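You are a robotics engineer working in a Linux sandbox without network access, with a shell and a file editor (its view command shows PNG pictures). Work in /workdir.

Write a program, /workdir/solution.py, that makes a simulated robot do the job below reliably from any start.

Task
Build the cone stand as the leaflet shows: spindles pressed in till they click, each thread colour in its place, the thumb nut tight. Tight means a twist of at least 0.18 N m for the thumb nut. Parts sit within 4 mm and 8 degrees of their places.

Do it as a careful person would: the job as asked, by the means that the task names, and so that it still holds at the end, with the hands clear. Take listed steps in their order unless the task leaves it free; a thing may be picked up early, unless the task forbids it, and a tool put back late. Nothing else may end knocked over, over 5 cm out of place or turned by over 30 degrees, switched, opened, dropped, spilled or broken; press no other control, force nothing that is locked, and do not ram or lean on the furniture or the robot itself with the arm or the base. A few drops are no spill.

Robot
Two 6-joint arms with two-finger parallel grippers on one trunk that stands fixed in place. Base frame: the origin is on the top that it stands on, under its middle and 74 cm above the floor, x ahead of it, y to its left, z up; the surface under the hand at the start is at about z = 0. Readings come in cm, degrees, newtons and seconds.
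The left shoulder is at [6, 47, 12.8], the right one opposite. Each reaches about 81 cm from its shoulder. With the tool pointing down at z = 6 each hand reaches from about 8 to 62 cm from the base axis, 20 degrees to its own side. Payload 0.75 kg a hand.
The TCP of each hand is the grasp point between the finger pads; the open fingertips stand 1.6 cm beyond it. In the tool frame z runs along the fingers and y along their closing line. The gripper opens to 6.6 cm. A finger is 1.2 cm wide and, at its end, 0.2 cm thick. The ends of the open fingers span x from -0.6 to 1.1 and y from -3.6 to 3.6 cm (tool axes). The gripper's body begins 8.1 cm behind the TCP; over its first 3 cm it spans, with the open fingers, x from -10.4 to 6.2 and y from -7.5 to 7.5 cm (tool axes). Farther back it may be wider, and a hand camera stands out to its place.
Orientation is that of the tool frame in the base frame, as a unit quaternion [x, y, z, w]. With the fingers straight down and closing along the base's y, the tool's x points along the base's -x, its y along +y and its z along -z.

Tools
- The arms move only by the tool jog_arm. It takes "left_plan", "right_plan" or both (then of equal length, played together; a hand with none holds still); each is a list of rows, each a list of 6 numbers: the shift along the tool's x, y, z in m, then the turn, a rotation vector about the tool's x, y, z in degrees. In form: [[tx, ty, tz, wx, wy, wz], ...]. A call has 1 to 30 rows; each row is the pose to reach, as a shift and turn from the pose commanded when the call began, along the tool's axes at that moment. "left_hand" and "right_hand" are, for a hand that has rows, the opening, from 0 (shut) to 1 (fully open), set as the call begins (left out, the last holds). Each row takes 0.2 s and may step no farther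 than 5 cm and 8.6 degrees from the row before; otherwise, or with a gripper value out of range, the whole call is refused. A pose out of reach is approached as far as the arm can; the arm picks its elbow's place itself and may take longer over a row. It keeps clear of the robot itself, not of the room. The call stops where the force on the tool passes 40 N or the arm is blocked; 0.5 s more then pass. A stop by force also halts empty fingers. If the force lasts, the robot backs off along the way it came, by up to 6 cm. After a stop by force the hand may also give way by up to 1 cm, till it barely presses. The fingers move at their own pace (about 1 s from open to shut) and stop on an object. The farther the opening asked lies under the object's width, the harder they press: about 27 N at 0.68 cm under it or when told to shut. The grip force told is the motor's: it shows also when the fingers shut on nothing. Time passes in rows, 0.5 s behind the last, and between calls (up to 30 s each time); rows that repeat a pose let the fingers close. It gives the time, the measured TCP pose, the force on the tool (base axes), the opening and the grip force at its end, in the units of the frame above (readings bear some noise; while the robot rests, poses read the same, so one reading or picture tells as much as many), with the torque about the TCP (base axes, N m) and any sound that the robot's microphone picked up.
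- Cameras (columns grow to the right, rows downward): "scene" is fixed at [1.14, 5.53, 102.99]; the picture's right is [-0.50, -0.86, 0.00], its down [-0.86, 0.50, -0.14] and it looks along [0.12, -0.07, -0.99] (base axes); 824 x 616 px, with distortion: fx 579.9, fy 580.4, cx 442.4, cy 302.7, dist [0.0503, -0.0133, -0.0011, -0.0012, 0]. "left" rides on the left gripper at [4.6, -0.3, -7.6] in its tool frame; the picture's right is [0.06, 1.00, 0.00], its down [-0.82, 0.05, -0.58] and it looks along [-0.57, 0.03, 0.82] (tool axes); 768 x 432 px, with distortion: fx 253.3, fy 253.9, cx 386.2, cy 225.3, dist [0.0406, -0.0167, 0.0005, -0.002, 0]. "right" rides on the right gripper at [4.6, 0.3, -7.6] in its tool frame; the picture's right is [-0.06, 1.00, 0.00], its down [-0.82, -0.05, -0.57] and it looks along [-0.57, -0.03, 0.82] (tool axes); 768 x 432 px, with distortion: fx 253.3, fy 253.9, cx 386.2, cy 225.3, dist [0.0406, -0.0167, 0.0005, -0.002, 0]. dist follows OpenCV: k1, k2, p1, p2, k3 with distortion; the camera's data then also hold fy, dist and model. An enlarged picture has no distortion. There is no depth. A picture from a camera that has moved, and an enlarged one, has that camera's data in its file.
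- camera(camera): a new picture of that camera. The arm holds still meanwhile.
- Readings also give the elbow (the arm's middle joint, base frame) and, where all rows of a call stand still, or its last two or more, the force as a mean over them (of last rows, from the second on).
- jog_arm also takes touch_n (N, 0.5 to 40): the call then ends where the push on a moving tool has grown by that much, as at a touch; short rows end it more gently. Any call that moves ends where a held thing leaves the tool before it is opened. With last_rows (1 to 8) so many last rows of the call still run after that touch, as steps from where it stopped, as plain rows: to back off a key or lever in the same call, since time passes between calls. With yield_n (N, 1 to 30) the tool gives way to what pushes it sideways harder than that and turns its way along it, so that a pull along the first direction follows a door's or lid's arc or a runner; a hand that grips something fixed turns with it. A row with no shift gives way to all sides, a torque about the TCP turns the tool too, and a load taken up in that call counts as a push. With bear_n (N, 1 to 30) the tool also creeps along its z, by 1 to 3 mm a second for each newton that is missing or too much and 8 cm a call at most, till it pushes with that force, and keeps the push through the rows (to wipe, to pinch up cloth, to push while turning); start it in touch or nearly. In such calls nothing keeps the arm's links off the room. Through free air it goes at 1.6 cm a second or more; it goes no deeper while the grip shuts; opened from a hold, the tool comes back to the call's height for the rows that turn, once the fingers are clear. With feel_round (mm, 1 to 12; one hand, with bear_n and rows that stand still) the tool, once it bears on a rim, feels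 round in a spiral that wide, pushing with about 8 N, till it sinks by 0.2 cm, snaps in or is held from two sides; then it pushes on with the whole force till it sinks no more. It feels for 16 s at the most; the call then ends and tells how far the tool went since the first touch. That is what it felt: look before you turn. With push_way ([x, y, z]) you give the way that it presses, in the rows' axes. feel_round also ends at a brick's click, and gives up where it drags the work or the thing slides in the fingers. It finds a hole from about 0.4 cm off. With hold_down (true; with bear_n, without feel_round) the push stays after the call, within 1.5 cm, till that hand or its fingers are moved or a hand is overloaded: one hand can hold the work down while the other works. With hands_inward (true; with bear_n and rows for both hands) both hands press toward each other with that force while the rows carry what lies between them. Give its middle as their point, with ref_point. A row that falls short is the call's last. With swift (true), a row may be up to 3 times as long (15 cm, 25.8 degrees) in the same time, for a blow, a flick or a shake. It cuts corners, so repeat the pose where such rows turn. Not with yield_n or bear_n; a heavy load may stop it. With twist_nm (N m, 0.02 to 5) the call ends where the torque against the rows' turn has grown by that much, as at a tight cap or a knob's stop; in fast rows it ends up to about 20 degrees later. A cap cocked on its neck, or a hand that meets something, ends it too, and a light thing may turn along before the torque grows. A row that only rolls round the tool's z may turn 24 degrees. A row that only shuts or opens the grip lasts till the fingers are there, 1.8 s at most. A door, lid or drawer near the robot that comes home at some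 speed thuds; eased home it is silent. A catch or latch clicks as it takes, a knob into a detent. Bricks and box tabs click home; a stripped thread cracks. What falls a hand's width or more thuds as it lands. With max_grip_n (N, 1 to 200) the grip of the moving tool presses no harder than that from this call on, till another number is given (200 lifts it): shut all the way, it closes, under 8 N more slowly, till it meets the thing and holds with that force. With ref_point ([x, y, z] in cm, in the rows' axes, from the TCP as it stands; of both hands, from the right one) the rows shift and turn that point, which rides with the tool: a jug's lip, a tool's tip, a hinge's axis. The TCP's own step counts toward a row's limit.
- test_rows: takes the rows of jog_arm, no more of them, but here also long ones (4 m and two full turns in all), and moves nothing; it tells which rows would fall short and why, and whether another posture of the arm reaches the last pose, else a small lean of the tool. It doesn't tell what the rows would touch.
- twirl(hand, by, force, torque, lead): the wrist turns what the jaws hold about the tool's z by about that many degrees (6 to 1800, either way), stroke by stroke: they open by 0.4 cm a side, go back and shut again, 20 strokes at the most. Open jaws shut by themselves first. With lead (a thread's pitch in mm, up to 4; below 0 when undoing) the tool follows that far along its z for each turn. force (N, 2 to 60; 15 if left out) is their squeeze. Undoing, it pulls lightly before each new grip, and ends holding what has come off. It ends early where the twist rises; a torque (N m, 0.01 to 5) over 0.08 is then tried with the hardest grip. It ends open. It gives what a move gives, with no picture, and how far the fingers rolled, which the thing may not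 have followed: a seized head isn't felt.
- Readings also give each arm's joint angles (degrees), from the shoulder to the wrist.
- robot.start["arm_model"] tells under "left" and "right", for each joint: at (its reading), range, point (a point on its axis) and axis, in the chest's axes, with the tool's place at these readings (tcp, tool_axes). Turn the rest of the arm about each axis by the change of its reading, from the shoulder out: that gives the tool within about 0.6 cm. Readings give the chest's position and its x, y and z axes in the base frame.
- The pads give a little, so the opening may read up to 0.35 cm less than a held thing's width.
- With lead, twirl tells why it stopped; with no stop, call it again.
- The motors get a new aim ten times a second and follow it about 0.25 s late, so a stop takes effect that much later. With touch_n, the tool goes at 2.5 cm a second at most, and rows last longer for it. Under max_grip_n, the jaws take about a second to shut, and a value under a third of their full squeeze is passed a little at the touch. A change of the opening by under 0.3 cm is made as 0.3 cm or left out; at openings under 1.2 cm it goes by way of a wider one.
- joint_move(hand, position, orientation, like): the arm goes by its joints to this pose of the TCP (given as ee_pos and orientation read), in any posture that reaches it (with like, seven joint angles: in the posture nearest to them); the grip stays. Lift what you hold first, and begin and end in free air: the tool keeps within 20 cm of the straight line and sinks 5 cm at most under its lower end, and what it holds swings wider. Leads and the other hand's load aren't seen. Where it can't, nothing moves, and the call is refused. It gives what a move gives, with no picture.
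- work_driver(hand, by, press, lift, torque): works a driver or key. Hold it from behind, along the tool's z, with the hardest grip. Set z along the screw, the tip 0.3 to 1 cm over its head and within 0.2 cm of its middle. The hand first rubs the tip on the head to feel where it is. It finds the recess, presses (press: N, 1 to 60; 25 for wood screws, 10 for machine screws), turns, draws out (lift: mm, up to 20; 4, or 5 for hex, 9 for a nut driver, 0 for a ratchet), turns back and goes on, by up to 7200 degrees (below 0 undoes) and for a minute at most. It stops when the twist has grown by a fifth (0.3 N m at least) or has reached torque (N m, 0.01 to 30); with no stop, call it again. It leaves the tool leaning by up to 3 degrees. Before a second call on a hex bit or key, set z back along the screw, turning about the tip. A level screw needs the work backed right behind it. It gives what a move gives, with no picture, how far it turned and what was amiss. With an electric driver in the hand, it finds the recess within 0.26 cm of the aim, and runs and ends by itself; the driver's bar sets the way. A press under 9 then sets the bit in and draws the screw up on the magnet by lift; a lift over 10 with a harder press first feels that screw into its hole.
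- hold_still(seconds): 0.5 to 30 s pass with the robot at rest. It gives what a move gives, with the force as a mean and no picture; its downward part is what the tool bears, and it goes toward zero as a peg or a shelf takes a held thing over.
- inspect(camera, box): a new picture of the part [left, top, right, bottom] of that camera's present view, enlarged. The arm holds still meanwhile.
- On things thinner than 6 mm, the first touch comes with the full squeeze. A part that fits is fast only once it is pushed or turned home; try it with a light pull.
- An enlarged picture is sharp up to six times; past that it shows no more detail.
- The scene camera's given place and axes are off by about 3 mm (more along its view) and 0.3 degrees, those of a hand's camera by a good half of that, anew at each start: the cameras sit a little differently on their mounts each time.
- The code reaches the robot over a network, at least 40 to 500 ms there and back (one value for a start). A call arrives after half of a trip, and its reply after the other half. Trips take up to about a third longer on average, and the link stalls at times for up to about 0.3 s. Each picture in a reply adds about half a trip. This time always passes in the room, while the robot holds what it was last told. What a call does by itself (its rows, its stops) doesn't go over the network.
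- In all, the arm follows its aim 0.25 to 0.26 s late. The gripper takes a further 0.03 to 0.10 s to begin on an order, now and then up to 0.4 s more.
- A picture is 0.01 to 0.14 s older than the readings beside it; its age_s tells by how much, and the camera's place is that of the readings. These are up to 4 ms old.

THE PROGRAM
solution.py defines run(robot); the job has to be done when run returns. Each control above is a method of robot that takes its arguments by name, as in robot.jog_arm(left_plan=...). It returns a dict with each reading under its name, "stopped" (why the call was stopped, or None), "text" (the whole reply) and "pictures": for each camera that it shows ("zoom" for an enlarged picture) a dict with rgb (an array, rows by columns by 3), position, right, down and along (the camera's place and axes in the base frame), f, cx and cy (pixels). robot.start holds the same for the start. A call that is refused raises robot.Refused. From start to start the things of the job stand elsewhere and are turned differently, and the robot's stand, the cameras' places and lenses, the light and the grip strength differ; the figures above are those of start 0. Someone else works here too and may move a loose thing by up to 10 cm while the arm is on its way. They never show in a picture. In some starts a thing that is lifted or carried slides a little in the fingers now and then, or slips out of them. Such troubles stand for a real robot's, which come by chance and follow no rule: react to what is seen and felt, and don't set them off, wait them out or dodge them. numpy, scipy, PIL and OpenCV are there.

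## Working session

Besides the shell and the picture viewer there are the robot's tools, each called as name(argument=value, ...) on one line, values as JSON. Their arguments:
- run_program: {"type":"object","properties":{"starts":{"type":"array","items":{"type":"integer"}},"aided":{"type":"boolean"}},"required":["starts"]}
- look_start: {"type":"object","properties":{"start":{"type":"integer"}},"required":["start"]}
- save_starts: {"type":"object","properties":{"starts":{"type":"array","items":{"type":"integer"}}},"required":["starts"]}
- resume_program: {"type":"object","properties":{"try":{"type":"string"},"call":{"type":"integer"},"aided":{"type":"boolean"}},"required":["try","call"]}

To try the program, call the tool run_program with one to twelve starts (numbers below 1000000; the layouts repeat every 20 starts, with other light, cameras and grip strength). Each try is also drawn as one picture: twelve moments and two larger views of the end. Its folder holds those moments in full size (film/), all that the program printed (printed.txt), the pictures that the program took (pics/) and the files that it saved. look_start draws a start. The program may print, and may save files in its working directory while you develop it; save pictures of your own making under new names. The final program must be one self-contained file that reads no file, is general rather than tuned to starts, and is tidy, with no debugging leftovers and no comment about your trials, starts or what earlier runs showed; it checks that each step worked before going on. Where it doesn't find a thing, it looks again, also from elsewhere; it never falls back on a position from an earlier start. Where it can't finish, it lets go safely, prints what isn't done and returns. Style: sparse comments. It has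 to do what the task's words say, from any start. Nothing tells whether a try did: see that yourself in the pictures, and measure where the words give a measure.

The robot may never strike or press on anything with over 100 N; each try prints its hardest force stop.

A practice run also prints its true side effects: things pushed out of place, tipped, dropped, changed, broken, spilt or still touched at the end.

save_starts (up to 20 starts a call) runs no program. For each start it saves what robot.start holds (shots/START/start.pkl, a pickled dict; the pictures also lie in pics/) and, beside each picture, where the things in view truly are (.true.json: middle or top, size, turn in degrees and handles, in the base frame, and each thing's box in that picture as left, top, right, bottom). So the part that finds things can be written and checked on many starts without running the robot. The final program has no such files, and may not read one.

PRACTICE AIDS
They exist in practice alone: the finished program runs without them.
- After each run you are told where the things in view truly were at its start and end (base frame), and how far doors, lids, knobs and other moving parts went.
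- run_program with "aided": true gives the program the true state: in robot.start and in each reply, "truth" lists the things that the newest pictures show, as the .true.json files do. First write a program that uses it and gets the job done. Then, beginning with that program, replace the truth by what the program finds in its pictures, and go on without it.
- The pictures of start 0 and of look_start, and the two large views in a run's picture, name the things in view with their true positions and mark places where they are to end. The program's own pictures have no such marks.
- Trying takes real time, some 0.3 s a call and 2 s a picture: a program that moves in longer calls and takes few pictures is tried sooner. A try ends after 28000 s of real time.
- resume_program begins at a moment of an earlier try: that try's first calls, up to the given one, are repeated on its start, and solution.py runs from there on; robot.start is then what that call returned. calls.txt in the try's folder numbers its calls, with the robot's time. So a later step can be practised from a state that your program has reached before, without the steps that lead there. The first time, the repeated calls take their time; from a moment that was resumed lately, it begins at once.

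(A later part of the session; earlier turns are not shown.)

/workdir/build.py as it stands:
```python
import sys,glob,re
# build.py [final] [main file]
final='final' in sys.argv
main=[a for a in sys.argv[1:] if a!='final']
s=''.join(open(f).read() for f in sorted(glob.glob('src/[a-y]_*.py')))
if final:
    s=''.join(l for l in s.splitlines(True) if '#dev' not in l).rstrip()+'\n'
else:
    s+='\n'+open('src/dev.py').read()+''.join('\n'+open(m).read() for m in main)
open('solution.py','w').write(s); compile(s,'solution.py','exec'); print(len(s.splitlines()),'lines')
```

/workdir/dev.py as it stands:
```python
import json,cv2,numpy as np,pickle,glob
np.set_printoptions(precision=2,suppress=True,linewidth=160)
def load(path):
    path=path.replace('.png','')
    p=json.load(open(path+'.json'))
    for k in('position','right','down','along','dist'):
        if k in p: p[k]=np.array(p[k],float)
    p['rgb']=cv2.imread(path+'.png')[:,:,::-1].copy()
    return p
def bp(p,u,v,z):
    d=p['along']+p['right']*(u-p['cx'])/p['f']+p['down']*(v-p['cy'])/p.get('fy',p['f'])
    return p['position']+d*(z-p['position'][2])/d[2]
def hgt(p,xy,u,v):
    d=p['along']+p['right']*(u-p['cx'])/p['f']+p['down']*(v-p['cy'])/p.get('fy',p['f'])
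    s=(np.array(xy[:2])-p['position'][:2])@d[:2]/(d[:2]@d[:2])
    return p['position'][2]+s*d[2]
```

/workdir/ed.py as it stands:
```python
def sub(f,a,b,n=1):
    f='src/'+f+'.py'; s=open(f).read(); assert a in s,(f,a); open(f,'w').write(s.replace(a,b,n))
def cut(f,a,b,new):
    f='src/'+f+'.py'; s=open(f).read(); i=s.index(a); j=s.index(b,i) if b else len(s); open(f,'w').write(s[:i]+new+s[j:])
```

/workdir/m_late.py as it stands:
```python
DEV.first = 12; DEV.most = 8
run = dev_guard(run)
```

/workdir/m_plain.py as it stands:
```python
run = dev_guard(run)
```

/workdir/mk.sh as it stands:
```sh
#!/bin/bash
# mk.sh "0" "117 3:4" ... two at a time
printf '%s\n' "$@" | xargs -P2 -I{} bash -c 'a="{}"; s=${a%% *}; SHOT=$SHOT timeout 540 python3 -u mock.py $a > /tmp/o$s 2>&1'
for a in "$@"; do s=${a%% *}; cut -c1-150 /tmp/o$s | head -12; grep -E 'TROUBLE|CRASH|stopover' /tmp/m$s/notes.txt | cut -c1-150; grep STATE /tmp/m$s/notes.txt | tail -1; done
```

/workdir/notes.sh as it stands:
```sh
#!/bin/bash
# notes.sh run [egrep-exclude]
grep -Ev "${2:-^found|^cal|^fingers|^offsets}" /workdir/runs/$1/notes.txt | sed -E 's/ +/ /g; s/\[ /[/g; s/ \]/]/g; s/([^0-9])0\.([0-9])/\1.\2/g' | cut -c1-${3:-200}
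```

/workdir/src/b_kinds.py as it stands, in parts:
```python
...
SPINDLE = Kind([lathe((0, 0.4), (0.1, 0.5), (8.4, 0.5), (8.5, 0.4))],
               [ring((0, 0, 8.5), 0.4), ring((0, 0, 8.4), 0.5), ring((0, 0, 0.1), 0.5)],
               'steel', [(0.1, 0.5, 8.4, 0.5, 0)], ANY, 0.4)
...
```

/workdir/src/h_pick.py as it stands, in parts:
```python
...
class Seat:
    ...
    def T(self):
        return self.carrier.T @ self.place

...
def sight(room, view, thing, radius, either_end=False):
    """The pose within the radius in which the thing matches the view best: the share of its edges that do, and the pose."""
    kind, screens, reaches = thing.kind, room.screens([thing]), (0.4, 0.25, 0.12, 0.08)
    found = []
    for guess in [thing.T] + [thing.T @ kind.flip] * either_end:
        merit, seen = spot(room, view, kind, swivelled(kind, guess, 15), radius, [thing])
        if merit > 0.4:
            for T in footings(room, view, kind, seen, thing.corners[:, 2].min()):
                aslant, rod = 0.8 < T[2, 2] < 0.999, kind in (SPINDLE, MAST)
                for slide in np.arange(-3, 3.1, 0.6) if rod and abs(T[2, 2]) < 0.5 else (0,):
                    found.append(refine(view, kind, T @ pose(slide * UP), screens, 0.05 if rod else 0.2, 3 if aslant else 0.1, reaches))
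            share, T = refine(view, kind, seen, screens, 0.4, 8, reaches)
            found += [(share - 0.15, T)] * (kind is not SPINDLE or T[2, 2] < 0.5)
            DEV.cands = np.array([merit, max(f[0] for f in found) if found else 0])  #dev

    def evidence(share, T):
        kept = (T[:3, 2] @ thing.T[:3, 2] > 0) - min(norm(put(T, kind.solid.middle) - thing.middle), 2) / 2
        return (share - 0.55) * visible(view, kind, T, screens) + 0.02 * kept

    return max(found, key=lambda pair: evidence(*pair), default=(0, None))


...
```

```bash
cd /workdir && grep -A35 CRASH /tmp/m117/notes.txt | tail -12; python3 - <<'EOF'
from ed import *
sub('h_pick',"found += [(share - 0.15, T)] * (kind is not SPINDLE or T[2, 2] < 0.5)","found += [(share - 0.15, T)] * bool(kind is not SPINDLE or T[2, 2] < 0.5)")
EOF
grep -n '\] \* (' src/*.py; python3 build.py m_plain.py && ./mk.sh 117 101
```

```text
    arm = pick(room, things, seat)
  File "/workdir/src/h_pick.py", line 253, in pick
    locate(room, arm, thing)
    ~~~~~~^^^^^^^^^^^^^^^^^^
  File "/workdir/src/h_pick.py", line 206, in locate
    share, T = sight(room, view, thing, radius, either_end)
               ~~~~~^^^^^^^^^^^^^^^^^^^^^^^^^^^^^^^^^^^^^^^
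  File "/workdir/src/h_pick.py", line 191, in sight
    found += [(share - 0.15, T)] * (kind is not SPINDLE or T[2, 2] < 0.5)
             ~~~~~~~~~~~~~~~~~~~~^~~~~~~~~~~~~~~~~~~~~~~~~~~~~~~~~~~~~~~~
TypeError: can't multiply sequence by non-int of type 'numpy.bool'

src/c_view.py:61:        normal = unit(along)[:, ::-1] * (1, -1)
src/c_view.py:68:        across = normal[:, None, ::-1] * (1, -1)
src/d_arm.py:195:            self.play([self.steered(raised(T, -miss[2] * (abs(miss[2]) < 0.2)), point)] * 2)
src/e_room.py:92:            solids += [(RESTS, self.mat.T)] + [(CLUTTER, self.mat.T)] * (not invaded)
src/g_find.py:76:    for T in poses[:1] * (radius < 5) + [T for _, T in scanned]:
src/g_find.py:108:        return [resting(kind, place, 0, floor=floor)] * (kind is not SPINDLE) + [resting(kind, place, yaw, True, floor) for yaw in fallen]
src/g_find.py:203:        for poses, radius, moved in searches + [(stances(kind, room.mat.middle, True), 44, True)] * (not views):
src/h_pick.py:41:    for end, S in product([thing.T] + [thing.T @ kind.flip] * (kind is SPINDLE and not thing.carrier), kind.spins):
2175 lines
The cone stand is built.
117 calls 640 sim 1162 cpu 82
stopover mast [ -9.  -24.    1.3] 179.98
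stopover guide bar [ 6.  27.   1.2] -150.02
STATE step14 call 533 time 836.6
The cone stand is built.
101 calls 598 sim 1095 cpu 53
STATE step14 call 490 time 763.2
```

```bash
cd /workdir && cp -r src old/src_023 && python3 build.py m_late.py
```

```text
2176 lines
```

run_program(starts=[202,205,206,208,209,211,213,215,216,217,218,219], aided=true)

```text
start 202: the program ran to its end; ended at 953 s after 344 calls; force stops 0; side effects: none; picture: runs/023_start202/film.png
truly, at the start (base frame, cm): cone stand base middle [24.8, -2.2, 3.3], turned -89.0 degrees; foam pad middle [40.1, 26.5, 0.9], turned 56.0 degrees; cone holder middle [10.5, -32.3, 2.9], turned 33.0 degrees; thread cone middle [23.1, -20.8, 5.4], turned -89.0 degrees; foam pad middle [22.6, 16.2, 1.1], turned -89.0 degrees; cone holder middle [5.2, -24.6, 2.6], turned -87.0 degrees; thread cone middle [33.1, -23.6, 5.4], turned -89.0 degrees; foam pad middle [30.2, 28.5, 1.1], turned 83.0 degrees; cone holder middle [10.5, -16.2, 2.9], turned -50.0 degrees; thread cone middle [27.8, -33.7, 5.4], turned -79.0 degrees; square mast middle [36.3, -1.6, 2.0], turned 38.0 degrees; thread guide bar middle [10.8, -2.4, 1.2], turned 91.0 degrees; steel spindle middle [13.0, 25.1, 5.4], turned 91.0 degrees; steel spindle middle [13.0, 20.3, 5.4], turned 91.0 degrees; steel spindle middle [13.1, 15.5, 5.4], turned 91.0 degrees; thumb nut middle [36.3, 14.2, 1.4], turned 86.0 degrees
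truly, at the end (base frame, cm): cone stand base middle [25.4, -2.6, 3.3], turned -93.0 degrees; foam pad middle [40.1, 26.5, 0.9], turned 56.0 degrees; cone holder middle [10.4, -32.3, 2.9], turned 33.0 degrees; thread cone middle [23.0, -20.7, 5.4], turned -89.0 degrees; foam pad middle [22.5, 16.3, 1.1], turned -89.0 degrees; cone holder middle [5.2, -24.6, 2.6], turned -87.0 degrees; thread cone middle [33.0, -23.6, 5.4], turned -89.0 degrees; foam pad middle [30.2, 28.6, 1.1], turned 83.0 degrees; cone holder middle [10.4, -16.2, 2.9], turned -50.0 degrees; thread cone middle [27.8, -33.7, 5.4], turned -79.0 degrees; square mast middle [29.8, -2.9, 14.2], turned -93.0 degrees; thread guide bar middle [26.7, -2.6, 23.6], turned -95.0 degrees; steel spindle middle [12.9, 25.1, 5.4], turned 91.0 degrees; steel spindle middle [13.0, 20.3, 5.4], turned 91.0 degrees; steel spindle middle [13.0, 15.5, 5.4], turned 91.0 degrees; thumb nut middle [29.6, -2.8, 25.1], turned 9.0 degrees
The cone stand is built.

start 205: the program ran to its end; ended at 663 s after 294 calls; force stops 0; side effects: none; picture: runs/023_start205/film.png
truly, at the start (base frame, cm): cone stand base middle [25.6, 0.3, 3.3], turned -90.0 degrees; foam pad middle [23.5, 27.8, 1.1], turned -90.0 degrees; cone holder middle [9.5, -19.3, 2.9], turned -122.0 degrees; thread cone middle [23.7, -18.2, 5.4], turned -90.0 degrees; foam pad middle [22.2, 18.8, 1.1], turned 18.0 degrees; cone holder middle [11.9, -26.8, 2.9], turned 8.0 degrees; thread cone middle [34.6, -18.6, 5.4], turned -117.0 degrees; foam pad middle [32.5, 23.9, 1.1], turned -139.0 degrees; cone holder middle [14.7, -33.7, 2.5], turned 41.0 degrees; thread cone middle [38.4, -30.3, 5.4], turned 51.0 degrees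; square mast middle [37.1, 0.8, 2.0], turned 30.0 degrees; thread guide bar middle [11.6, 0.3, 1.2], turned 90.0 degrees; steel spindle middle [14.0, 27.8, 5.4], turned 90.0 degrees; steel spindle middle [14.1, 23.0, 5.4], turned 90.0 degrees; steel spindle middle [14.1, 18.2, 5.4], turned 90.0 degrees; thumb nut middle [35.8, 15.5, 1.4], turned 150.0 degrees
truly, at the end (base frame, cm): cone stand base middle [25.6, 0.4, 3.3], turned -90.0 degrees; foam pad middle [23.5, 27.9, 1.1], turned -90.0 degrees; cone holder middle [9.4, -19.3, 2.9], turned -122.0 degrees; thread cone middle [23.6, -18.1, 5.4], turned -90.0 degrees; foam pad middle [22.1, 18.9, 1.1], turned 18.0 degrees; cone holder middle [11.9, -26.7, 2.9], turned 8.0 degrees; thread cone middle [34.5, -18.5, 5.4], turned -117.0 degrees; foam pad middle [32.4, 24.0, 1.1], turned -139.0 degrees; cone holder middle [14.7, -33.7, 2.5], turned 41.0 degrees; thread cone middle [38.4, -30.2, 5.4], turned 51.0 degrees; square mast middle [30.0, 0.5, 14.2], turned -90.0 degrees; thread guide bar middle [26.8, 0.7, 23.7], turned -91.0 degrees; steel spindle middle [14.0, 27.9, 5.4], turned 90.0 degrees; steel spindle middle [14.0, 23.1, 5.4], turned 90.0 degrees; steel spindle middle [14.0, 18.3, 5.4], turned 90.0 degrees; thumb nut middle [29.8, 0.6, 25.1], turned 73.0 degrees
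The cone stand is built.

start 206: the program ran to its end; ended at 589 s after 245 calls; force stops 0; side effects: none; picture: runs/023_start206/film.png
truly, at the start (base frame, cm): cone stand base middle [26.2, -2.2, 3.3], turned -90.0 degrees; foam pad middle [28.6, 30.8, 1.0], turned 89.0 degrees; cone holder middle [13.8, -14.6, 2.9], turned 170.0 degrees; thread cone middle [25.2, -22.0, 5.4], turned 88.0 degrees; foam pad middle [31.8, 18.2, 1.1], turned 163.0 degrees; cone holder middle [3.6, -14.0, 2.3], turned -137.0 degrees; thread cone middle [37.4, -19.4, 5.4], turned -112.0 degrees; foam pad middle [40.8, 23.8, 1.1], turned -54.0 degrees; cone holder middle [8.2, -28.1, 2.9], turned -164.0 degrees; thread cone middle [24.4, -31.9, 5.4], turned -123.0 degrees; square mast middle [37.7, -1.8, 2.0], turned 38.0 degrees; thread guide bar middle [12.2, -2.2, 1.2], turned 90.0 degrees; steel spindle middle [14.7, 25.3, 5.4], turned 90.0 degrees; steel spindle middle [14.7, 20.5, 5.4], turned 90.0 degrees; steel spindle middle [14.7, 15.7, 5.4], turned 90.0 degrees; thumb nut middle [38.8, 14.5, 1.4], turned -64.0 degrees
truly, at the end (base frame, cm): cone stand base middle [26.2, -2.3, 3.3], turned -91.0 degrees; foam pad middle [28.5, 30.8, 0.9], turned 88.0 degrees; cone holder middle [13.7, -14.6, 2.9], turned 170.0 degrees; thread cone middle [25.1, -22.0, 5.4], turned 88.0 degrees; foam pad middle [31.7, 18.2, 1.1], turned 163.0 degrees; cone holder middle [3.6, -14.0, 2.3], turned -137.0 degrees; thread cone middle [37.3, -19.4, 5.4], turned -112.0 degrees; foam pad middle [40.8, 23.8, 1.1], turned -54.0 degrees; cone holder middle [8.1, -28.1, 2.9], turned -164.0 degrees; thread cone middle [24.3, -31.9, 5.4], turned -123.0 degrees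; square mast middle [30.7, -2.4, 14.2], turned -91.0 degrees; thread guide bar middle [27.5, -2.3, 23.6], turned -92.0 degrees; steel spindle middle [14.6, 25.3, 5.4], turned 90.0 degrees; steel spindle middle [14.6, 20.5, 5.4], turned 90.0 degrees; steel spindle middle [14.6, 15.7, 5.4], turned 90.0 degrees; thumb nut middle [30.4, -2.4, 25.1], turned -139.0 degrees
The cone stand is built.

start 208: the program ran to its end; ended at 243 s after 140 calls; force stops 0; side effects: none; picture: runs/023_start208/film.png
truly, at the start (base frame, cm): cone stand base middle [26.4, -2.3, 3.3], turned -90.0 degrees; foam pad middle [22.9, 31.3, 0.9], turned 24.0 degrees; cone holder middle [15.4, -15.6, 2.9], turned 23.0 degrees; thread cone middle [24.4, -20.9, 5.4], turned -90.0 degrees; foam pad middle [25.9, 15.4, 1.1], turned -49.0 degrees; cone holder middle [9.4, -30.2, 2.9], turned -137.0 degrees; thread cone middle [32.7, -20.1, 5.4], turned 12.0 degrees; foam pad middle [34.1, 31.3, 0.9], turned 91.0 degrees; cone holder middle [19.9, -28.2, 2.9], turned 83.0 degrees; thread cone middle [36.1, -31.6, 5.4], turned -45.0 degrees; square mast middle [37.9, -1.9, 2.0], turned 34.0 degrees; thread guide bar middle [12.4, -2.4, 1.2], turned 90.0 degrees; steel spindle middle [14.8, 25.1, 5.4], turned 90.0 degrees; steel spindle middle [14.8, 20.3, 5.4], turned 90.0 degrees; steel spindle middle [14.8, 15.5, 5.4], turned 90.0 degrees; thumb nut middle [34.5, 20.1, 1.4], turned 47.0 degrees
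truly, at the end (base frame, cm): cone stand base middle [26.4, -2.3, 3.3], turned -90.0 degrees; foam pad middle [22.9, 31.3, 0.9], turned 24.0 degrees; cone holder middle [15.4, -15.6, 2.9], turned 23.0 degrees; thread cone middle [24.4, -20.9, 5.4], turned -90.0 degrees; foam pad middle [25.9, 15.4, 1.1], turned -49.0 degrees; cone holder middle [9.4, -30.2, 2.9], turned -137.0 degrees; thread cone middle [32.7, -20.1, 5.4], turned 12.0 degrees; cone holder middle [19.9, -28.2, 2.9], turned 83.0 degrees; thread cone middle [36.1, -31.6, 5.4], turned -45.0 degrees; square mast middle [30.9, -2.4, 14.2], turned -90.0 degrees; thread guide bar middle [12.4, -2.4, 1.2], turned 90.0 degrees; steel spindle middle [14.8, 25.1, 5.4], turned 90.0 degrees; steel spindle middle [14.8, 20.3, 5.4], turned 90.0 degrees; steel spindle middle [14.8, 15.5, 5.4], turned 90.0 degrees; thumb nut middle [34.5, 20.1, 1.4], turned 47.0 degrees; cone stand board middle [24.4, -2.4, 0.7], turned -90.0 degrees
CRASH AssertionError()

start 209: the program ran to its end; ended at 782 s after 272 calls; force stops 0; side effects: none; picture: runs/023_start209/film.png
truly, at the start (base frame, cm): cone stand base middle [26.2, -2.2, 3.3], turned -90.0 degrees; foam pad middle [23.3, 30.5, 1.0], turned -75.0 degrees; cone holder middle [13.7, -35.2, 2.7], turned 38.0 degrees; thread cone middle [24.9, -21.9, 5.4], turned -76.0 degrees; foam pad middle [26.7, 20.3, 1.1], turned -59.0 degrees; cone holder middle [8.5, -16.4, 2.9], turned 78.0 degrees; thread cone middle [36.1, -24.5, 5.4], turned -177.0 degrees; foam pad middle [41.4, 25.4, 1.0], turned -103.0 degrees; cone holder middle [10.9, -26.5, 2.9], turned 177.0 degrees; thread cone middle [38.0, -32.2, 5.4], turned 158.0 degrees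; square mast middle [37.7, -1.8, 2.0], turned 28.0 degrees; thread guide bar middle [12.2, -2.2, 1.2], turned 90.0 degrees; steel spindle middle [14.7, 25.3, 5.4], turned 90.0 degrees; steel spindle middle [14.7, 20.5, 5.4], turned 90.0 degrees; steel spindle middle [14.7, 15.7, 5.4], turned 90.0 degrees; thumb nut middle [38.6, 17.3, 1.4], turned 5.0 degrees
truly, at the end (base frame, cm): cone stand base middle [26.2, -2.2, 3.3], turned -90.0 degrees; foam pad middle [23.3, 30.5, 1.0], turned -75.0 degrees; cone holder middle [13.7, -35.2, 2.7], turned 38.0 degrees; thread cone middle [24.9, -21.9, 5.4], turned -76.0 degrees; foam pad middle [26.7, 20.3, 1.1], turned -59.0 degrees; cone holder middle [8.5, -16.4, 2.9], turned 78.0 degrees; thread cone middle [36.1, -24.5, 5.4], turned -177.0 degrees; foam pad middle [41.5, 25.4, 1.0], turned -103.0 degrees; cone holder middle [10.9, -26.5, 2.9], turned 177.0 degrees; thread cone middle [38.0, -32.2, 5.4], turned 158.0 degrees; square mast middle [30.6, -2.3, 14.2], turned -90.0 degrees; thread guide bar middle [27.4, -2.5, 23.5], turned -90.0 degrees; steel spindle middle [14.7, 25.3, 5.4], turned 90.0 degrees; steel spindle middle [14.7, 20.5, 5.4], turned 90.0 degrees; steel spindle middle [14.7, 15.7, 5.4], turned 90.0 degrees; thumb nut middle [38.6, 17.3, 1.4], turned 5.0 degrees
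CRASH AssertionError()

start 211: the program ran to its end; ended at 688 s after 271 calls; force stops 0; side effects: none; picture: runs/023_start211/film.png
truly, at the start (base frame, cm): cone stand base middle [25.9, -0.7, 3.3], turned -89.0 degrees; foam pad middle [21.8, 26.9, 1.1], turned -167.0 degrees; cone holder middle [11.7, -29.0, 2.9], turned -171.0 degrees; thread cone middle [29.7, -19.2, 5.4], turned 81.0 degrees; foam pad middle [22.8, 16.3, 1.1], turned 164.0 degrees; cone holder middle [5.7, -19.6, 2.5], turned -55.0 degrees; thread cone middle [38.4, -16.3, 5.4], turned 3.0 degrees; foam pad middle [36.9, 30.2, 1.1], turned -119.0 degrees; cone holder middle [18.8, -33.9, 2.6], turned -54.0 degrees; thread cone middle [27.9, -29.8, 5.4], turned -143.0 degrees; square mast middle [37.4, 0.0, 2.0], turned 32.0 degrees; thread guide bar middle [11.9, -0.9, 1.2], turned 91.0 degrees; steel spindle middle [14.0, 26.7, 5.4], turned 91.0 degrees; steel spindle middle [14.1, 21.9, 5.4], turned 91.0 degrees; steel spindle middle [14.1, 17.1, 5.4], turned 91.0 degrees; thumb nut middle [35.3, 14.9, 1.4], turned -14.0 degrees
truly, at the end (base frame, cm): cone stand base middle [25.8, -0.6, 3.3], turned -89.0 degrees; foam pad middle [21.8, 26.9, 1.1], turned -167.0 degrees; cone holder middle [11.7, -28.9, 2.9], turned -171.0 degrees; thread cone middle [29.6, -19.2, 5.4], turned 81.0 degrees; foam pad middle [22.7, 16.3, 1.1], turned 164.0 degrees; cone holder middle [5.7, -19.6, 2.5], turned -54.0 degrees; thread cone middle [38.4, -16.2, 5.4], turned 3.0 degrees; foam pad middle [36.8, 30.3, 1.1], turned -119.0 degrees; cone holder middle [18.8, -33.9, 2.6], turned -53.0 degrees; thread cone middle [27.9, -29.8, 5.4], turned -143.0 degrees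; square mast middle [30.2, -0.6, 14.2], turned -89.0 degrees; thread guide bar middle [27.1, -0.7, 23.7], turned -91.0 degrees; steel spindle middle [14.0, 26.7, 5.4], turned 91.0 degrees; steel spindle middle [14.0, 21.9, 5.4], turned 91.0 degrees; steel spindle middle [14.1, 17.1, 5.4], turned 91.0 degrees; thumb nut middle [30.0, -0.8, 25.1], turned -29.0 degrees
The cone stand is built.

start 213: the program ran to its end; ended at 751 s after 290 calls; force stops 0; side effects: none; picture: runs/023_start213/film.png
truly, at the start (base frame, cm): cone stand base middle [26.2, -2.2, 3.3], turned -90.0 degrees; foam pad middle [24.1, 30.6, 1.0], turned 7.0 degrees; thread cone middle [24.2, -20.7, 5.4], turned -90.0 degrees; foam pad middle [24.2, 16.3, 1.1], turned -90.0 degrees; cone holder middle [14.2, -20.1, 2.9], turned 92.0 degrees; thread cone middle [32.3, -23.8, 5.4], turned -107.0 degrees; foam pad middle [38.1, 30.2, 1.0], turned 100.0 degrees; cone holder middle [5.9, -26.4, 2.6], turned 162.0 degrees; thread cone middle [28.7, -33.2, 5.4], turned -171.0 degrees; square mast middle [37.7, -1.7, 2.0], turned 39.0 degrees; thread guide bar middle [12.2, -2.2, 1.2], turned 90.0 degrees; steel spindle middle [14.7, 25.3, 5.4], turned 90.0 degrees; steel spindle middle [14.7, 20.5, 5.4], turned 90.0 degrees; steel spindle middle [14.7, 15.7, 5.4], turned 90.0 degrees; thumb nut middle [31.7, 19.4, 1.4], turned 24.0 degrees; cone stand leaflet middle [52.9, -1.5, 13.3], turned -88.0 degrees
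truly, at the end (base frame, cm): cone stand base middle [26.1, -2.2, 3.3], turned -90.0 degrees; foam pad middle [24.0, 30.6, 1.0], turned 6.0 degrees; cone holder middle [1.8, -14.9, 2.3], turned -2.0 degrees; thread cone middle [24.1, -20.7, 5.4], turned -90.0 degrees; foam pad middle [24.1, 16.3, 1.1], turned -90.0 degrees; cone holder middle [14.1, -20.1, 2.9], turned 92.0 degrees; thread cone middle [32.2, -23.8, 5.4], turned -107.0 degrees; foam pad middle [38.0, 30.3, 1.0], turned 100.0 degrees; cone holder middle [5.8, -26.4, 2.5], turned 163.0 degrees; thread cone middle [28.6, -33.2, 5.4], turned -171.0 degrees; square mast middle [30.5, -2.3, 14.2], turned -90.0 degrees; thread guide bar middle [27.3, -2.4, 23.7], turned -92.0 degrees; steel spindle middle [14.6, 25.3, 5.4], turned 90.0 degrees; steel spindle middle [14.6, 20.5, 5.4], turned 90.0 degrees; steel spindle middle [14.6, 15.7, 5.4], turned 90.0 degrees; thumb nut middle [30.3, -2.5, 25.1], turned -65.0 degrees
The cone stand is built.

start 215: the program ran to its end; ended at 612 s after 263 calls; force stops 0; side effects: none; picture: runs/023_start215/film.png
truly, at the start (base frame, cm): cone stand base middle [26.2, 2.8, 3.3], turned -90.0 degrees; foam pad middle [24.2, 33.0, 1.1], turned -17.0 degrees; cone holder middle [18.7, -26.4, 2.9], turned 92.0 degrees; thread cone middle [26.6, -16.7, 5.4], turned -52.0 degrees; foam pad middle [28.3, 20.4, 1.1], turned -19.0 degrees; cone holder middle [15.5, -12.4, 2.9], turned -156.0 degrees; thread cone middle [36.4, -19.6, 5.4], turned -89.0 degrees; foam pad middle [36.4, 33.2, 1.1], turned 103.0 degrees; cone holder middle [6.7, -15.3, 2.7], turned 180.0 degrees; thread cone middle [28.4, -28.5, 5.4], turned -80.0 degrees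; square mast middle [37.7, 3.3, 2.0], turned 32.0 degrees; thread guide bar middle [12.2, 2.8, 1.2], turned 90.0 degrees; steel spindle middle [14.7, 30.3, 5.4], turned 90.0 degrees; steel spindle middle [14.7, 25.5, 5.4], turned 90.0 degrees; steel spindle middle [14.7, 20.7, 5.4], turned 90.0 degrees; thumb nut middle [36.4, 24.3, 1.4], turned -154.0 degrees
truly, at the end (base frame, cm): cone stand base middle [26.2, 2.8, 3.3], turned -90.0 degrees; foam pad middle [24.2, 33.0, 1.1], turned -17.0 degrees; cone holder middle [18.7, -26.4, 2.9], turned 92.0 degrees; thread cone middle [26.6, -16.7, 5.4], turned -52.0 degrees; foam pad middle [28.3, 20.4, 1.1], turned -19.0 degrees; cone holder middle [15.5, -12.4, 2.9], turned -156.0 degrees; thread cone middle [36.4, -19.6, 5.4], turned -89.0 degrees; foam pad middle [36.4, 33.2, 1.1], turned 103.0 degrees; cone holder middle [6.6, -15.3, 2.7], turned 180.0 degrees; thread cone middle [28.4, -28.5, 5.4], turned -80.0 degrees; square mast middle [30.6, 2.9, 14.2], turned -90.0 degrees; thread guide bar middle [27.4, 2.9, 23.6], turned -91.0 degrees; steel spindle middle [14.7, 25.5, 5.4], turned 90.0 degrees; steel spindle middle [14.7, 20.7, 5.4], turned 90.0 degrees; thumb nut middle [30.4, 2.9, 25.1], turned 158.0 degrees; blue toddler t-shirt middle [28.9, -45.6, 3.2], its own corners (two of the hem, then the upper outer ends) [[36.8, -45.2, 0.1], [29.6, -46.0, 0.1], [24.0, -35.8, 0.1], [34.4, -53.3, 0.1]], the middle of its top edge [20.5, -43.3, 0.5], 20% lying open
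The cone stand is built.

start 216: the program ran to its end; ended at 687 s after 271 calls; force stops 0; side effects: none; picture: runs/023_start216/film.png
truly, at the start (base frame, cm): cone stand base middle [26.2, -2.2, 3.3], turned -90.0 degrees; foam pad middle [22.5, 27.2, 1.1], turned 103.0 degrees; cone holder middle [9.3, -18.7, 2.9], turned 111.0 degrees; thread cone middle [18.3, -22.5, 5.4], turned 84.0 degrees; foam pad middle [26.2, 16.2, 1.1], turned 167.0 degrees; cone holder middle [9.3, -25.6, 2.9], turned 96.0 degrees; thread cone middle [37.2, -19.0, 5.4], turned -81.0 degrees; foam pad middle [39.4, 31.8, 0.9], turned -48.0 degrees; cone holder middle [17.9, -35.1, 2.7], turned -145.0 degrees; thread cone middle [32.3, -33.8, 5.4], turned -12.0 degrees; square mast middle [37.7, -1.8, 2.0], turned 39.0 degrees; thread guide bar middle [12.2, -2.2, 1.2], turned 90.0 degrees; steel spindle middle [14.7, 25.3, 5.4], turned 90.0 degrees; steel spindle middle [14.7, 20.5, 5.4], turned 90.0 degrees; steel spindle middle [14.7, 15.7, 5.4], turned 90.0 degrees; thumb nut middle [32.1, 12.6, 1.4], turned -95.0 degrees
truly, at the end (base frame, cm): cone stand base middle [26.1, -2.1, 3.3], turned -90.0 degrees; foam pad middle [22.4, 27.2, 1.1], turned 103.0 degrees; cone holder middle [9.2, -18.7, 2.9], turned 111.0 degrees; thread cone middle [18.2, -22.5, 5.4], turned 84.0 degrees; foam pad middle [26.1, 16.2, 1.1], turned 167.0 degrees; cone holder middle [9.2, -25.6, 2.9], turned 96.0 degrees; thread cone middle [37.1, -19.0, 5.4], turned -81.0 degrees; foam pad middle [39.4, 31.8, 0.9], turned -49.0 degrees; cone holder middle [17.9, -35.1, 2.7], turned -144.0 degrees; thread cone middle [32.2, -33.8, 5.4], turned -12.0 degrees;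 square mast middle [30.5, -2.2, 14.2], turned -90.0 degrees; thread guide bar middle [27.3, -2.1, 23.6], turned -92.0 degrees; steel spindle middle [14.6, 25.3, 5.4], turned 90.0 degrees; steel spindle middle [14.6, 20.5, 5.4], turned 90.0 degrees; steel spindle middle [14.6, 15.7, 5.4], turned 90.0 degrees; thumb nut middle [30.3, -2.2, 25.1], turned -97.0 degrees
The cone stand is built.

start 217: the program ran to its end; ended at 775 s after 301 calls; force stops 0; side effects: none; picture: runs/023_start217/film.png
truly, at the start (base frame, cm): cone stand base middle [33.7, 2.6, 3.3], turned 88.0 degrees; foam pad middle [27.8, 33.0, 1.1], turned 50.0 degrees; cone holder middle [8.1, -14.9, 2.3], turned 40.0 degrees; thread cone middle [30.8, -14.8, 5.4], turned 56.0 degrees; foam pad middle [29.9, 23.2, 1.1], turned 5.0 degrees; cone holder middle [17.8, -11.9, 2.9], turned 32.0 degrees; thread cone middle [41.3, -18.9, 5.4], turned 0.0 degrees; foam pad middle [38.9, 33.0, 1.1], turned -154.0 degrees; cone holder middle [16.0, -30.6, 2.6], turned 15.0 degrees; thread cone middle [33.2, -28.5, 5.4], turned 16.0 degrees; square mast middle [42.7, 3.2, 2.0], turned 17.0 degrees; thread guide bar middle [17.2, 2.8, 1.2], turned 90.0 degrees; steel spindle middle [19.7, 30.3, 5.4], turned 90.0 degrees; steel spindle middle [19.7, 25.5, 5.4], turned 90.0 degrees; steel spindle middle [19.7, 20.7, 5.4], turned 90.0 degrees; thumb nut middle [36.5, 18.7, 1.4], turned 144.0 degrees
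truly, at the end (base frame, cm): cone stand base middle [33.8, 2.6, 3.3], turned 88.0 degrees; foam pad middle [27.9, 33.0, 1.1], turned 50.0 degrees; cone holder middle [8.1, -14.9, 2.3], turned 40.0 degrees; thread cone middle [30.8, -14.8, 5.4], turned 56.0 degrees; foam pad middle [30.0, 23.2, 1.1], turned 5.0 degrees; cone holder middle [17.8, -11.9, 2.9], turned 32.0 degrees; thread cone middle [41.3, -18.9, 5.4], turned 0.0 degrees; foam pad middle [39.0, 33.0, 1.1], turned -154.0 degrees; cone holder middle [16.0, -30.6, 2.6], turned 15.0 degrees; thread cone middle [33.2, -28.5, 5.4], turned 16.0 degrees; square mast middle [29.3, 2.7, 14.2], turned -92.0 degrees; thread guide bar middle [32.5, 2.5, 23.7], turned 86.0 degrees; steel spindle middle [19.8, 30.3, 5.4], turned 90.0 degrees; steel spindle middle [19.8, 25.5, 5.4], turned 90.0 degrees; steel spindle middle [19.8, 20.7, 5.4], turned 90.0 degrees; thumb nut middle [29.5, 2.7, 25.1], turned 99.0 degrees
The cone stand is built.

start 218: the program ran to its end; ended at 672 s after 257 calls; force stops 0; side effects: none; picture: runs/023_start218/film.png
truly, at the start (base frame, cm): cone stand base middle [26.2, -2.2, 3.3], turned -90.0 degrees; foam pad middle [31.0, 31.7, 0.9], turned -32.0 degrees; cone holder middle [-2.9, -9.7, 2.3], turned 78.0 degrees; thread cone middle [26.5, -23.3, 5.4], turned 29.0 degrees; foam pad middle [25.5, 17.1, 1.1], turned -55.0 degrees; cone holder middle [20.5, -31.7, 2.9], turned -66.0 degrees; thread cone middle [37.4, -21.2, 5.4], turned -50.0 degrees; foam pad middle [39.8, 29.4, 1.1], turned 54.0 degrees; cone holder middle [4.1, -24.2, 2.3], turned -22.0 degrees; thread cone middle [30.0, -32.4, 5.4], turned 5.0 degrees; square mast middle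 [37.7, -1.7, 2.0], turned 28.0 degrees; thread guide bar middle [12.2, -2.2, 1.2], turned 90.0 degrees; steel spindle middle [14.7, 25.3, 5.4], turned 90.0 degrees; steel spindle middle [14.7, 20.5, 5.4], turned 90.0 degrees; steel spindle middle [14.7, 15.7, 5.4], turned 90.0 degrees; thumb nut middle [35.6, 17.3, 1.4], turned 62.0 degrees
truly, at the end (base frame, cm): cone stand base middle [26.1, -2.2, 3.3], turned -90.0 degrees; foam pad middle [30.9, 31.8, 0.9], turned -33.0 degrees; cone holder middle [-2.9, -9.7, 2.3], turned 78.0 degrees; thread cone middle [26.4, -23.3, 5.4], turned 29.0 degrees; foam pad middle [25.4, 17.1, 1.1], turned -55.0 degrees; cone holder middle [20.4, -31.7, 2.9], turned -66.0 degrees; thread cone middle [37.3, -21.2, 5.4], turned -50.0 degrees; foam pad middle [39.7, 29.4, 1.1], turned 54.0 degrees; cone holder middle [4.1, -24.2, 2.3], turned -22.0 degrees; thread cone middle [29.9, -32.4, 5.4], turned 5.0 degrees; square mast middle [30.6, -2.1, 14.2], turned -91.0 degrees; thread guide bar middle [27.5, -2.0, 23.7], turned -93.0 degrees; steel spindle middle [14.6, 25.3, 5.4], turned 90.0 degrees; steel spindle middle [14.6, 20.5, 5.4], turned 90.0 degrees; steel spindle middle [14.6, 15.7, 5.4], turned 90.0 degrees; thumb nut middle [30.5, -2.1, 25.0], turned 63.0 degrees
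The cone stand is built.

start 219: the program ran to its end; ended at 792 s after 281 calls; force stops 0; side effects: none; picture: runs/023_start219/film.png
truly, at the start (base frame, cm): cone stand base middle [33.2, -2.7, 3.3], turned -91.0 degrees; foam pad middle [46.4, 24.3, 1.0], turned -27.0 degrees; cone holder middle [16.0, -22.2, 2.9], turned 57.0 degrees; thread cone middle [32.1, -19.7, 5.4], turned -161.0 degrees; foam pad middle [29.2, 16.3, 1.1], turned -90.0 degrees; cone holder middle [23.5, -26.6, 2.9], turned -74.0 degrees; thread cone middle [43.1, -21.1, 5.4], turned -80.0 degrees; foam pad middle [35.5, 29.9, 1.1], turned -144.0 degrees; cone holder middle [16.7, -32.9, 2.9], turned 153.0 degrees; thread cone middle [30.5, -32.6, 5.4], turned 174.0 degrees; square mast middle [42.7, -1.8, 2.0], turned 14.0 degrees; thread guide bar middle [17.2, -2.2, 1.2], turned 90.0 degrees; steel spindle middle [19.7, 25.3, 5.4], turned 90.0 degrees; steel spindle middle [19.7, 20.5, 5.4], turned 90.0 degrees; steel spindle middle [19.7, 15.7, 5.4], turned 90.0 degrees; thumb nut middle [35.8, 13.5, 1.4], turned -105.0 degrees
truly, at the end (base frame, cm): cone stand base middle [33.2, -2.7, 3.3], turned -91.0 degrees; foam pad middle [46.4, 24.3, 1.0], turned -27.0 degrees; cone holder middle [16.0, -22.2, 2.9], turned 57.0 degrees; thread cone middle [32.1, -19.7, 5.4], turned -161.0 degrees; foam pad middle [29.2, 16.3, 1.1], turned -90.0 degrees; cone holder middle [23.5, -26.6, 2.9], turned -74.0 degrees; thread cone middle [43.1, -21.1, 5.4], turned -80.0 degrees; foam pad middle [35.5, 29.9, 1.1], turned -144.0 degrees; cone holder middle [16.7, -32.9, 2.9], turned 153.0 degrees; thread cone middle [30.5, -32.6, 5.4], turned 174.0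 degrees; square mast middle [37.6, -2.8, 14.2], turned -91.0 degrees; thread guide bar middle [34.4, -2.7, 23.5], turned -91.0 degrees; steel spindle middle [19.7, 25.3, 5.4], turned 90.0 degrees; steel spindle middle [19.7, 20.5, 5.4], turned 90.0 degrees; steel spindle middle [19.7, 15.7, 5.4], turned 90.0 degrees; thumb nut middle [35.8, 13.5, 1.4], turned -105.0 degrees
CRASH AssertionError()
```

```bash
cd /workdir; for s in 202 205 206 208 209 211 213 215 216 217 218 219; do echo "== $s"; grep -E "TROUBLE|STATE step|^stopover" runs/023_start$s/notes.txt | cut -c1-130; done
```

```text
== 202
STATE step12 call 70 time 165.8
stopover guide bar [ -9.  -24.    1.2] -179.23
TROUBLE Unfit('the guide bar cannot be fitted as it is held') call 107
stopover guide bar None None
STATE step13 call 160 time 366.1
STATE step14 call 193 time 442.
TROUBLE Trouble('the fingers slid off the thumb nut') call 302
== 205
STATE step12 call 72 time 131.4
stopover guide bar [  3.  -27.    1.2] 60.
STATE step13 call 140 time 242.
STATE step14 call 171 time 298.6
== 206
STATE step12 call 53 time 95.8
STATE step13 call 95 time 166.3
STATE step14 call 124 time 215.8
== 208
STATE step12 call 56 time 103.6
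stopover guide bar None None
stopover guide bar None None
stopover guide bar None None
TROUBLE Trouble('no grip suits the guide bar') call 70
stopover guide bar None None
stopover guide bar None None
stopover guide bar None None
TROUBLE Trouble('no grip suits the guide bar') call 80
stopover guide bar None None
stopover guide bar None None
stopover guide bar None None
TROUBLE Trouble('no grip suits the guide bar') call 90
stopover guide bar None None
stopover guide bar None None
stopover guide bar None None
TROUBLE Trouble('no grip suits the guide bar') call 100
stopover guide bar None None
stopover guide bar None None
stopover guide bar None None
TROUBLE Trouble('no grip suits the guide bar') call 110
stopover guide bar None None
stopover guide bar None None
stopover guide bar None None
TROUBLE Trouble('no grip suits the guide bar') call 120
stopover guide bar None None
stopover guide bar None None
stopover guide bar None None
TROUBLE Trouble('no grip suits the guide bar') call 130
stopover guide bar None None
stopover guide bar None None
stopover guide bar None None
TROUBLE Trouble('no grip suits the guide bar') call 140
== 209
STATE step12 call 54 time 99.9
TROUBLE Lost('the guide bar is not where it was') call 103
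TROUBLE Lost('the guide bar is not where it was') call 128
TROUBLE Lost('the guide bar is not where it was') call 152
TROUBLE Lost('the guide bar is not where it was') call 176
TROUBLE Lost('the guide bar is not where it was') call 200
TROUBLE Lost('the guide bar is not where it was') call 224
TROUBLE Lost('the guide bar is not where it was') call 248
TROUBLE Lost('the guide bar is not where it was') call 272
== 211
STATE step12 call 67 time 157.1
stopover guide bar [ -9.  -18.    1.2] -120.19
STATE step13 call 126 time 256.8
STATE step14 call 156 time 313.
== 213
STATE step12 call 76 time 190.2
STATE step13 call 119 time 260.6
STATE step14 call 152 time 323.1
== 215
STATE step12 call 66 time 141.8
STATE step13 call 106 time 206.8
STATE step14 call 139 time 262.4
== 216
STATE step12 call 68 time 140.8
STATE step13 call 114 time 225.1
STATE step14 call 144 time 281.7
== 217
STATE step12 call 89 time 183.6
stopover guide bar [-9.   9.   1.2] 30.27
STATE step13 call 148 time 310.6
STATE step14 call 178 time 375.1
== 218
STATE step12 call 51 time 104.5
STATE step13 call 94 time 192.5
STATE step14 call 124 time 250.9
== 219
STATE step12 call 59 time 106.9
TROUBLE Lost('the guide bar is not where it was') call 112
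TROUBLE Lost('the guide bar is not where it was') call 137
TROUBLE Lost('the guide bar is not where it was') call 161
TROUBLE Lost('the guide bar is not where it was') call 185
TROUBLE Lost('the guide bar is not where it was') call 209
TROUBLE Lost('the guide bar is not where it was') call 233
TROUBLE Lost('the guide bar is not where it was') call 257
TROUBLE Lost('the guide bar is not where it was') call 281
```

```bash
cd /workdir && ./notes.sh 023_start209 'trim|^found|^cal|^fingers|^offsets' 230 | awk '/STATE step12/{p=1} p' | head -60
```

```text
STATE step12 call 54 time 99.9
plan guide bar right 6.33 4.8 tilt 28. at [0. 0. 1.17] [74.14 30.72 89.87 29.15 68.68 -120.21]
explore [1.12 3.]
 explored 25 3
locate guide bar [.79 .94] .94 moved [-.14 -.16 -.1] z .52 tilt .02
 at [-.01 .03 -.01] F [1. .5 1.3]
grip guide bar 2.49 2.6 [-.09 -.01 .08] 32.2
watch 1.95 [105. 62.]
 gauge base [-.02 -.03 0. 0. -0. -.05] mast [-0. -0. 0. .71 -.13 .15] bar [.08 .02 -.12 -.26 1.57 -.02] cam [.01 .01 .09 -.24 -.14 -.01] cam [.25 .18 -.01 .03 -.09 -.01] 0/0 13/13 63/78 75/96 54/54 60/78 rough [-.04 .26 -.2 .21 .2
 gauge base [-0. -0. -0. -0. 0. 0.] mast [-0. 0. -0. -.07 .04 .02] bar [0. -0. -.01 .07 .11 .05] cam [-.03 .02 -0. .02 -.02 .05] cam [-.04 -.01 -.03 -.05 .03 -.01] 0/0 14/14 49/68 74/100 44/50 27/57 rough 
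lined guide bar [1. .73 .66] [-.01 .24 .04] [.49 1.92 -.19] release 0.
 sunk -1.39 [-.08 -.07] Fz 1.6
watch 8.92 [75. 62.]
 gauge base [-.01 .01 0. 0. -0. -.05] mast [-0. -0. 0. .3 -.1 -.3] bar [-.01 -.01 .01 .45 -.51 -.11] cam [-.08 -.11 .01 .23 -.23 .01] cam [.06 -.01 0. -.08 -.11 -.22] 0/0 21/21 18/18 49/49 46/47 51/64 rough [-.07 -0. -.07 .06 .02 
 gauge base [0. 0. -0. -0. 0. .01] mast [-0. 0. -0. -.01 .02 -.03] bar [0. -0. 0. .04 .03 -.01] cam [-0. -0. -.01 .01 -.01 -.01] cam [-.01 0. -.01 -0. 0. .01] 0/0 20/21 17/18 49/52 43/49 49/66 rough 
 is in .8 -1.38 [.08 -.1] 2.44
 sunk .14 [.01 -.15] Fz 1.5
 sunk -.72 [-.03 .09] Fz -1.
watch 6.1 [75. 62.]
 gauge base [-.01 -.03 -0. 0. 0. .01] mast [-0. -0. -0. .25 -.1 -.21] bar [-.04 0. -.06 -.02 -.91 -.05] cam [-.11 .3 -.1 -.02 -.17 -.01] cam [-.13 .06 -.05 .08 .15 .02] 0/0 18/18 20/22 29/30 43/46 60/65 rough [-.16 .44 -.07 .01 .0
 gauge base [-0. -0. -0. -0. 0. 0.] mast [-0. 0. -0. -.01 -0. -.03] bar [0. -.01 0. -.02 .04 -.03] cam [-0. .01 0. 0. -0. -0.] cam [-.01 0. -0. 0. .02 .01] 0/0 18/18 18/22 28/30 38/44 58/64 rough 
 is in .89 -.48 [.09 .49] .95
 sunk -.87 [.04 -.1] Fz .4
watch 1.44 [75. 62.]
 gauge base [0. .01 -0. -0. -0. 0.] mast [0. -0. -0. -.2 -.46 -.09] bar [-0. -.01 .39 -.29 -4.36 .63] cam [-.02 -.03 -.13 .11 .11 -.22] cam [-.04 .07 .01 .11 .09 .01] 0/0 20/20 13/24 46/52 45/52 107/114 rough [-.11 -.11 .61 .11 .2
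 gauge base [-0. -0. -0. -0. 0. -0.] mast [0. -0. -0. -.01 -.01 -.01] bar [-0. -0. .02 -.08 -.06 .1] cam [-.01 .01 0. 0. -0. -.01] cam [-.01 -0. -.01 -0. .01 .01] 0/0 20/20 10/24 39/53 46/57 117/129 rough 
SEATED? guide bar .88 [-0. -0. .41] [-.28 -4.41 .79]
 TRUE thread guide bar [27.4, -2.5, 23.5] -90. 6 [22.4, 24.6]
watch .76 [74. 62.]
watch 6.97 [120. 62.]
 gauge base [0. 0. -0. 0. -0. -.03] mast [0. -0. 0. .08 -.18 .12] bar [-.01 -.02 .37 -.37 -4.38 .61] cam [.09 -.05 -.01 .07 .06 -.11] cam [-.03 -.05 .07 -.05 .04 .04] cam [-.05 .14 -.06 .01 -.03 -.13] 0/0 22/22 0/0 14/24 47/53 44/
 gauge base [-0. 0. -0. -0. 0. -0.] mast [0. -0. -0. -.01 0. 0.] bar [0. -0. .01 -.03 -.02 .03] cam [-.01 .01 -.01 .01 -0. .02] cam [-.01 -0. -0. -.01 .01 .01] cam [-0. -0. .01 0. -0. -.03] 0/0 21/22 0/0 9/24 42/54 38/58 47/57 121
SEATED? guide bar .9 [0. -.02 .38] [-.31 -4.4 .68]
 TRUE thread guide bar [27.4, -2.5, 23.5] -90. 6 [22.4, 24.6]
TROUBLE Lost('the guide bar is not where it was') call 103
 TRUE trouble thread guide bar [27.4, -2.5, 23.5] -90. 6 [22.4, 24.6]
again guide bar 1.5 1 [.3 .3] .3 [38.76 -5.75 1.19] [0. 0. 1.] .95
again guide bar 14 72 [.63 .51 .51 .43 .36 .25] .67 [37.82 -5.19 1.27] [-0. 0. 1.] .99
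again guide bar 46 2 [.64 .44 .35] .64 [37.82 -5.88 1.23] [0. 0. 1.] 1.
again guide bar 44 72 [.67 .64 .64 .44 .38 .2] .67 [37.81 -5.86 1.24] [0. -0. 1.] 1.
rating .58 [37.82 -5.19 1.27]
again guide bar 14 72 [.27 .18 .17 .14 .1 .02] .27 [38.86 14.79 1.21] [-0. -0. 1.] .12
again guide bar 46 2 [.27 .17 .16 .14] .27 [33.03 9.39 3.21] [-0. -0. 1.] .23
rating .48 [37.81 -5.86 1.24]
rating .43 [37.81 -5.86 1.24]
rating .43 [37.81 -5.86 1.24]
rating .4 [37.81 -5.86 1.24]
again guide bar 1.5 1 [.19 .19] .19 [31.05 -24.88 1.14] [-0. 0. 1.] .12
again guide bar 14 72 [.03 -.02 -.02 -.04 -.04 -.08] .03 [26.04 -17.27 1.17] [0. 0. 1.] .1
again guide bar 46 2 [-.05 -.06] -.05 [27.21 -25.73 1.23] [-0. 0. 1.] .12
rating .37 [37.81 -5.86 1.24]
rating .37 [37.81 -5.86 1.24]
refresh cone holder 0 False
rating .37 [37.81 -5.86 1.24]
rating .35 [37.81 -5.86 1.24]
plan guide bar right 8.01 4.8 tilt 20. at [0. 0. 1.13] [70.3 24.21 54.98 -23.15 90.9 65.66]
TROUBLE Lost('the guide bar is not where it was') call 128
 TRUE trouble thread guide bar [27.4, -2.5, 23.5] -90. 6 [22.4, 24.6]
again guide bar 1.5 1 [.29 .29] .29 [38.77 -5.74 1.19] [0. 0. 1.] .95
again guide bar 14 72 [.67 .53 .52 .44 .36 .26] .67 [37.81 -5.86 1.23] [0. 0. 1.] 1.
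```

```bash
cd /workdir && grep -h -A1 "SEATED? guide" runs/023_start*/notes.txt | sed -E 's/ +/ /g' | cut -c1-150 | awk 'NR<=200' | grep -v '^--' | paste - - | uniq | cut -c1-220 | head -60
```

```text
SEATED? guide bar 0.9 [-0.01 0.02 0.19] [-1.87 -3.99 0.14]	 TRUE thread guide bar [26.0, -2.2, 23.5] -89. 6 [22.2, 24.8]
SEATED? guide bar 0.74 [0.02 0.01 0.27] [-0.12 -4.27 0.75]	 TRUE thread guide bar [26.8, 0.3, 23.5] -90. 6 [22.4, 24.5]
SEATED? guide bar 0.86 [0. 0.01 0.19] [-0.24 -4.09 0.68]	 TRUE thread guide bar [27.4, -2.2, 23.5] -90. 5 [22.5, 24.5]
SEATED? guide bar 0.88 [-0. -0. 0.41] [-0.28 -4.41 0.79]	 TRUE thread guide bar [27.4, -2.5, 23.5] -90. 6 [22.4, 24.6]
SEATED? guide bar 0.9 [ 0. -0.02 0.38] [-0.31 -4.4 0.68]	 TRUE thread guide bar [27.4, -2.5, 23.5] -90. 6 [22.4, 24.6]
SEATED? guide bar 0.89 [-0. 0.01 0.16] [-0.5 -4.09 0.21]	 TRUE thread guide bar [27.1, -0.6, 23.5] -89. 5 [22.5, 24.5]
SEATED? guide bar 0.91 [-0. 0.03 0.21] [-0.11 -3.87 0.67]	 TRUE thread guide bar [27.4, -2.0, 23.5] -90. 6 [22.4, 24.5]
SEATED? guide bar 0.89 [-0.01 -0. -0.08] [ 0.78 -3.8 -0.4 ]	 TRUE thread guide bar [27.4, 2.8, 23.5] -90. 5 [22.5, 24.5]
SEATED? guide bar 0.91 [-0. 0.01 0.23] [ 0.1 -4.26 0.84]	 TRUE thread guide bar [27.4, -2.0, 23.5] -90. 6 [22.5, 24.5]
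SEATED? guide bar 0.88 [-0.02 0.04 0.02] [ 0.23 -3.71 0.91]	 TRUE thread guide bar [32.5, 2.6, 23.5] 88. 6 [22.4, 24.5]
SEATED? guide bar 0.89 [-0.01 0.02 0.17] [ 0. -4.05 0.66]	 TRUE thread guide bar [27.4, -2.2, 23.5] -90. 5 [22.4, 24.5]
SEATED? guide bar 0.88 [-0.02 0.02 0.41] [-0.48 -4.2 0.42]	 TRUE thread guide bar [34.4, -2.7, 23.5] -91. 6 [22.4, 24.6]
SEATED? guide bar 0.93 [-0. 0.03 0.43] [-0.29 -4.78 0.55]	 TRUE thread guide bar [34.4, -2.7, 23.5] -91. 6 [22.4, 24.6]
```

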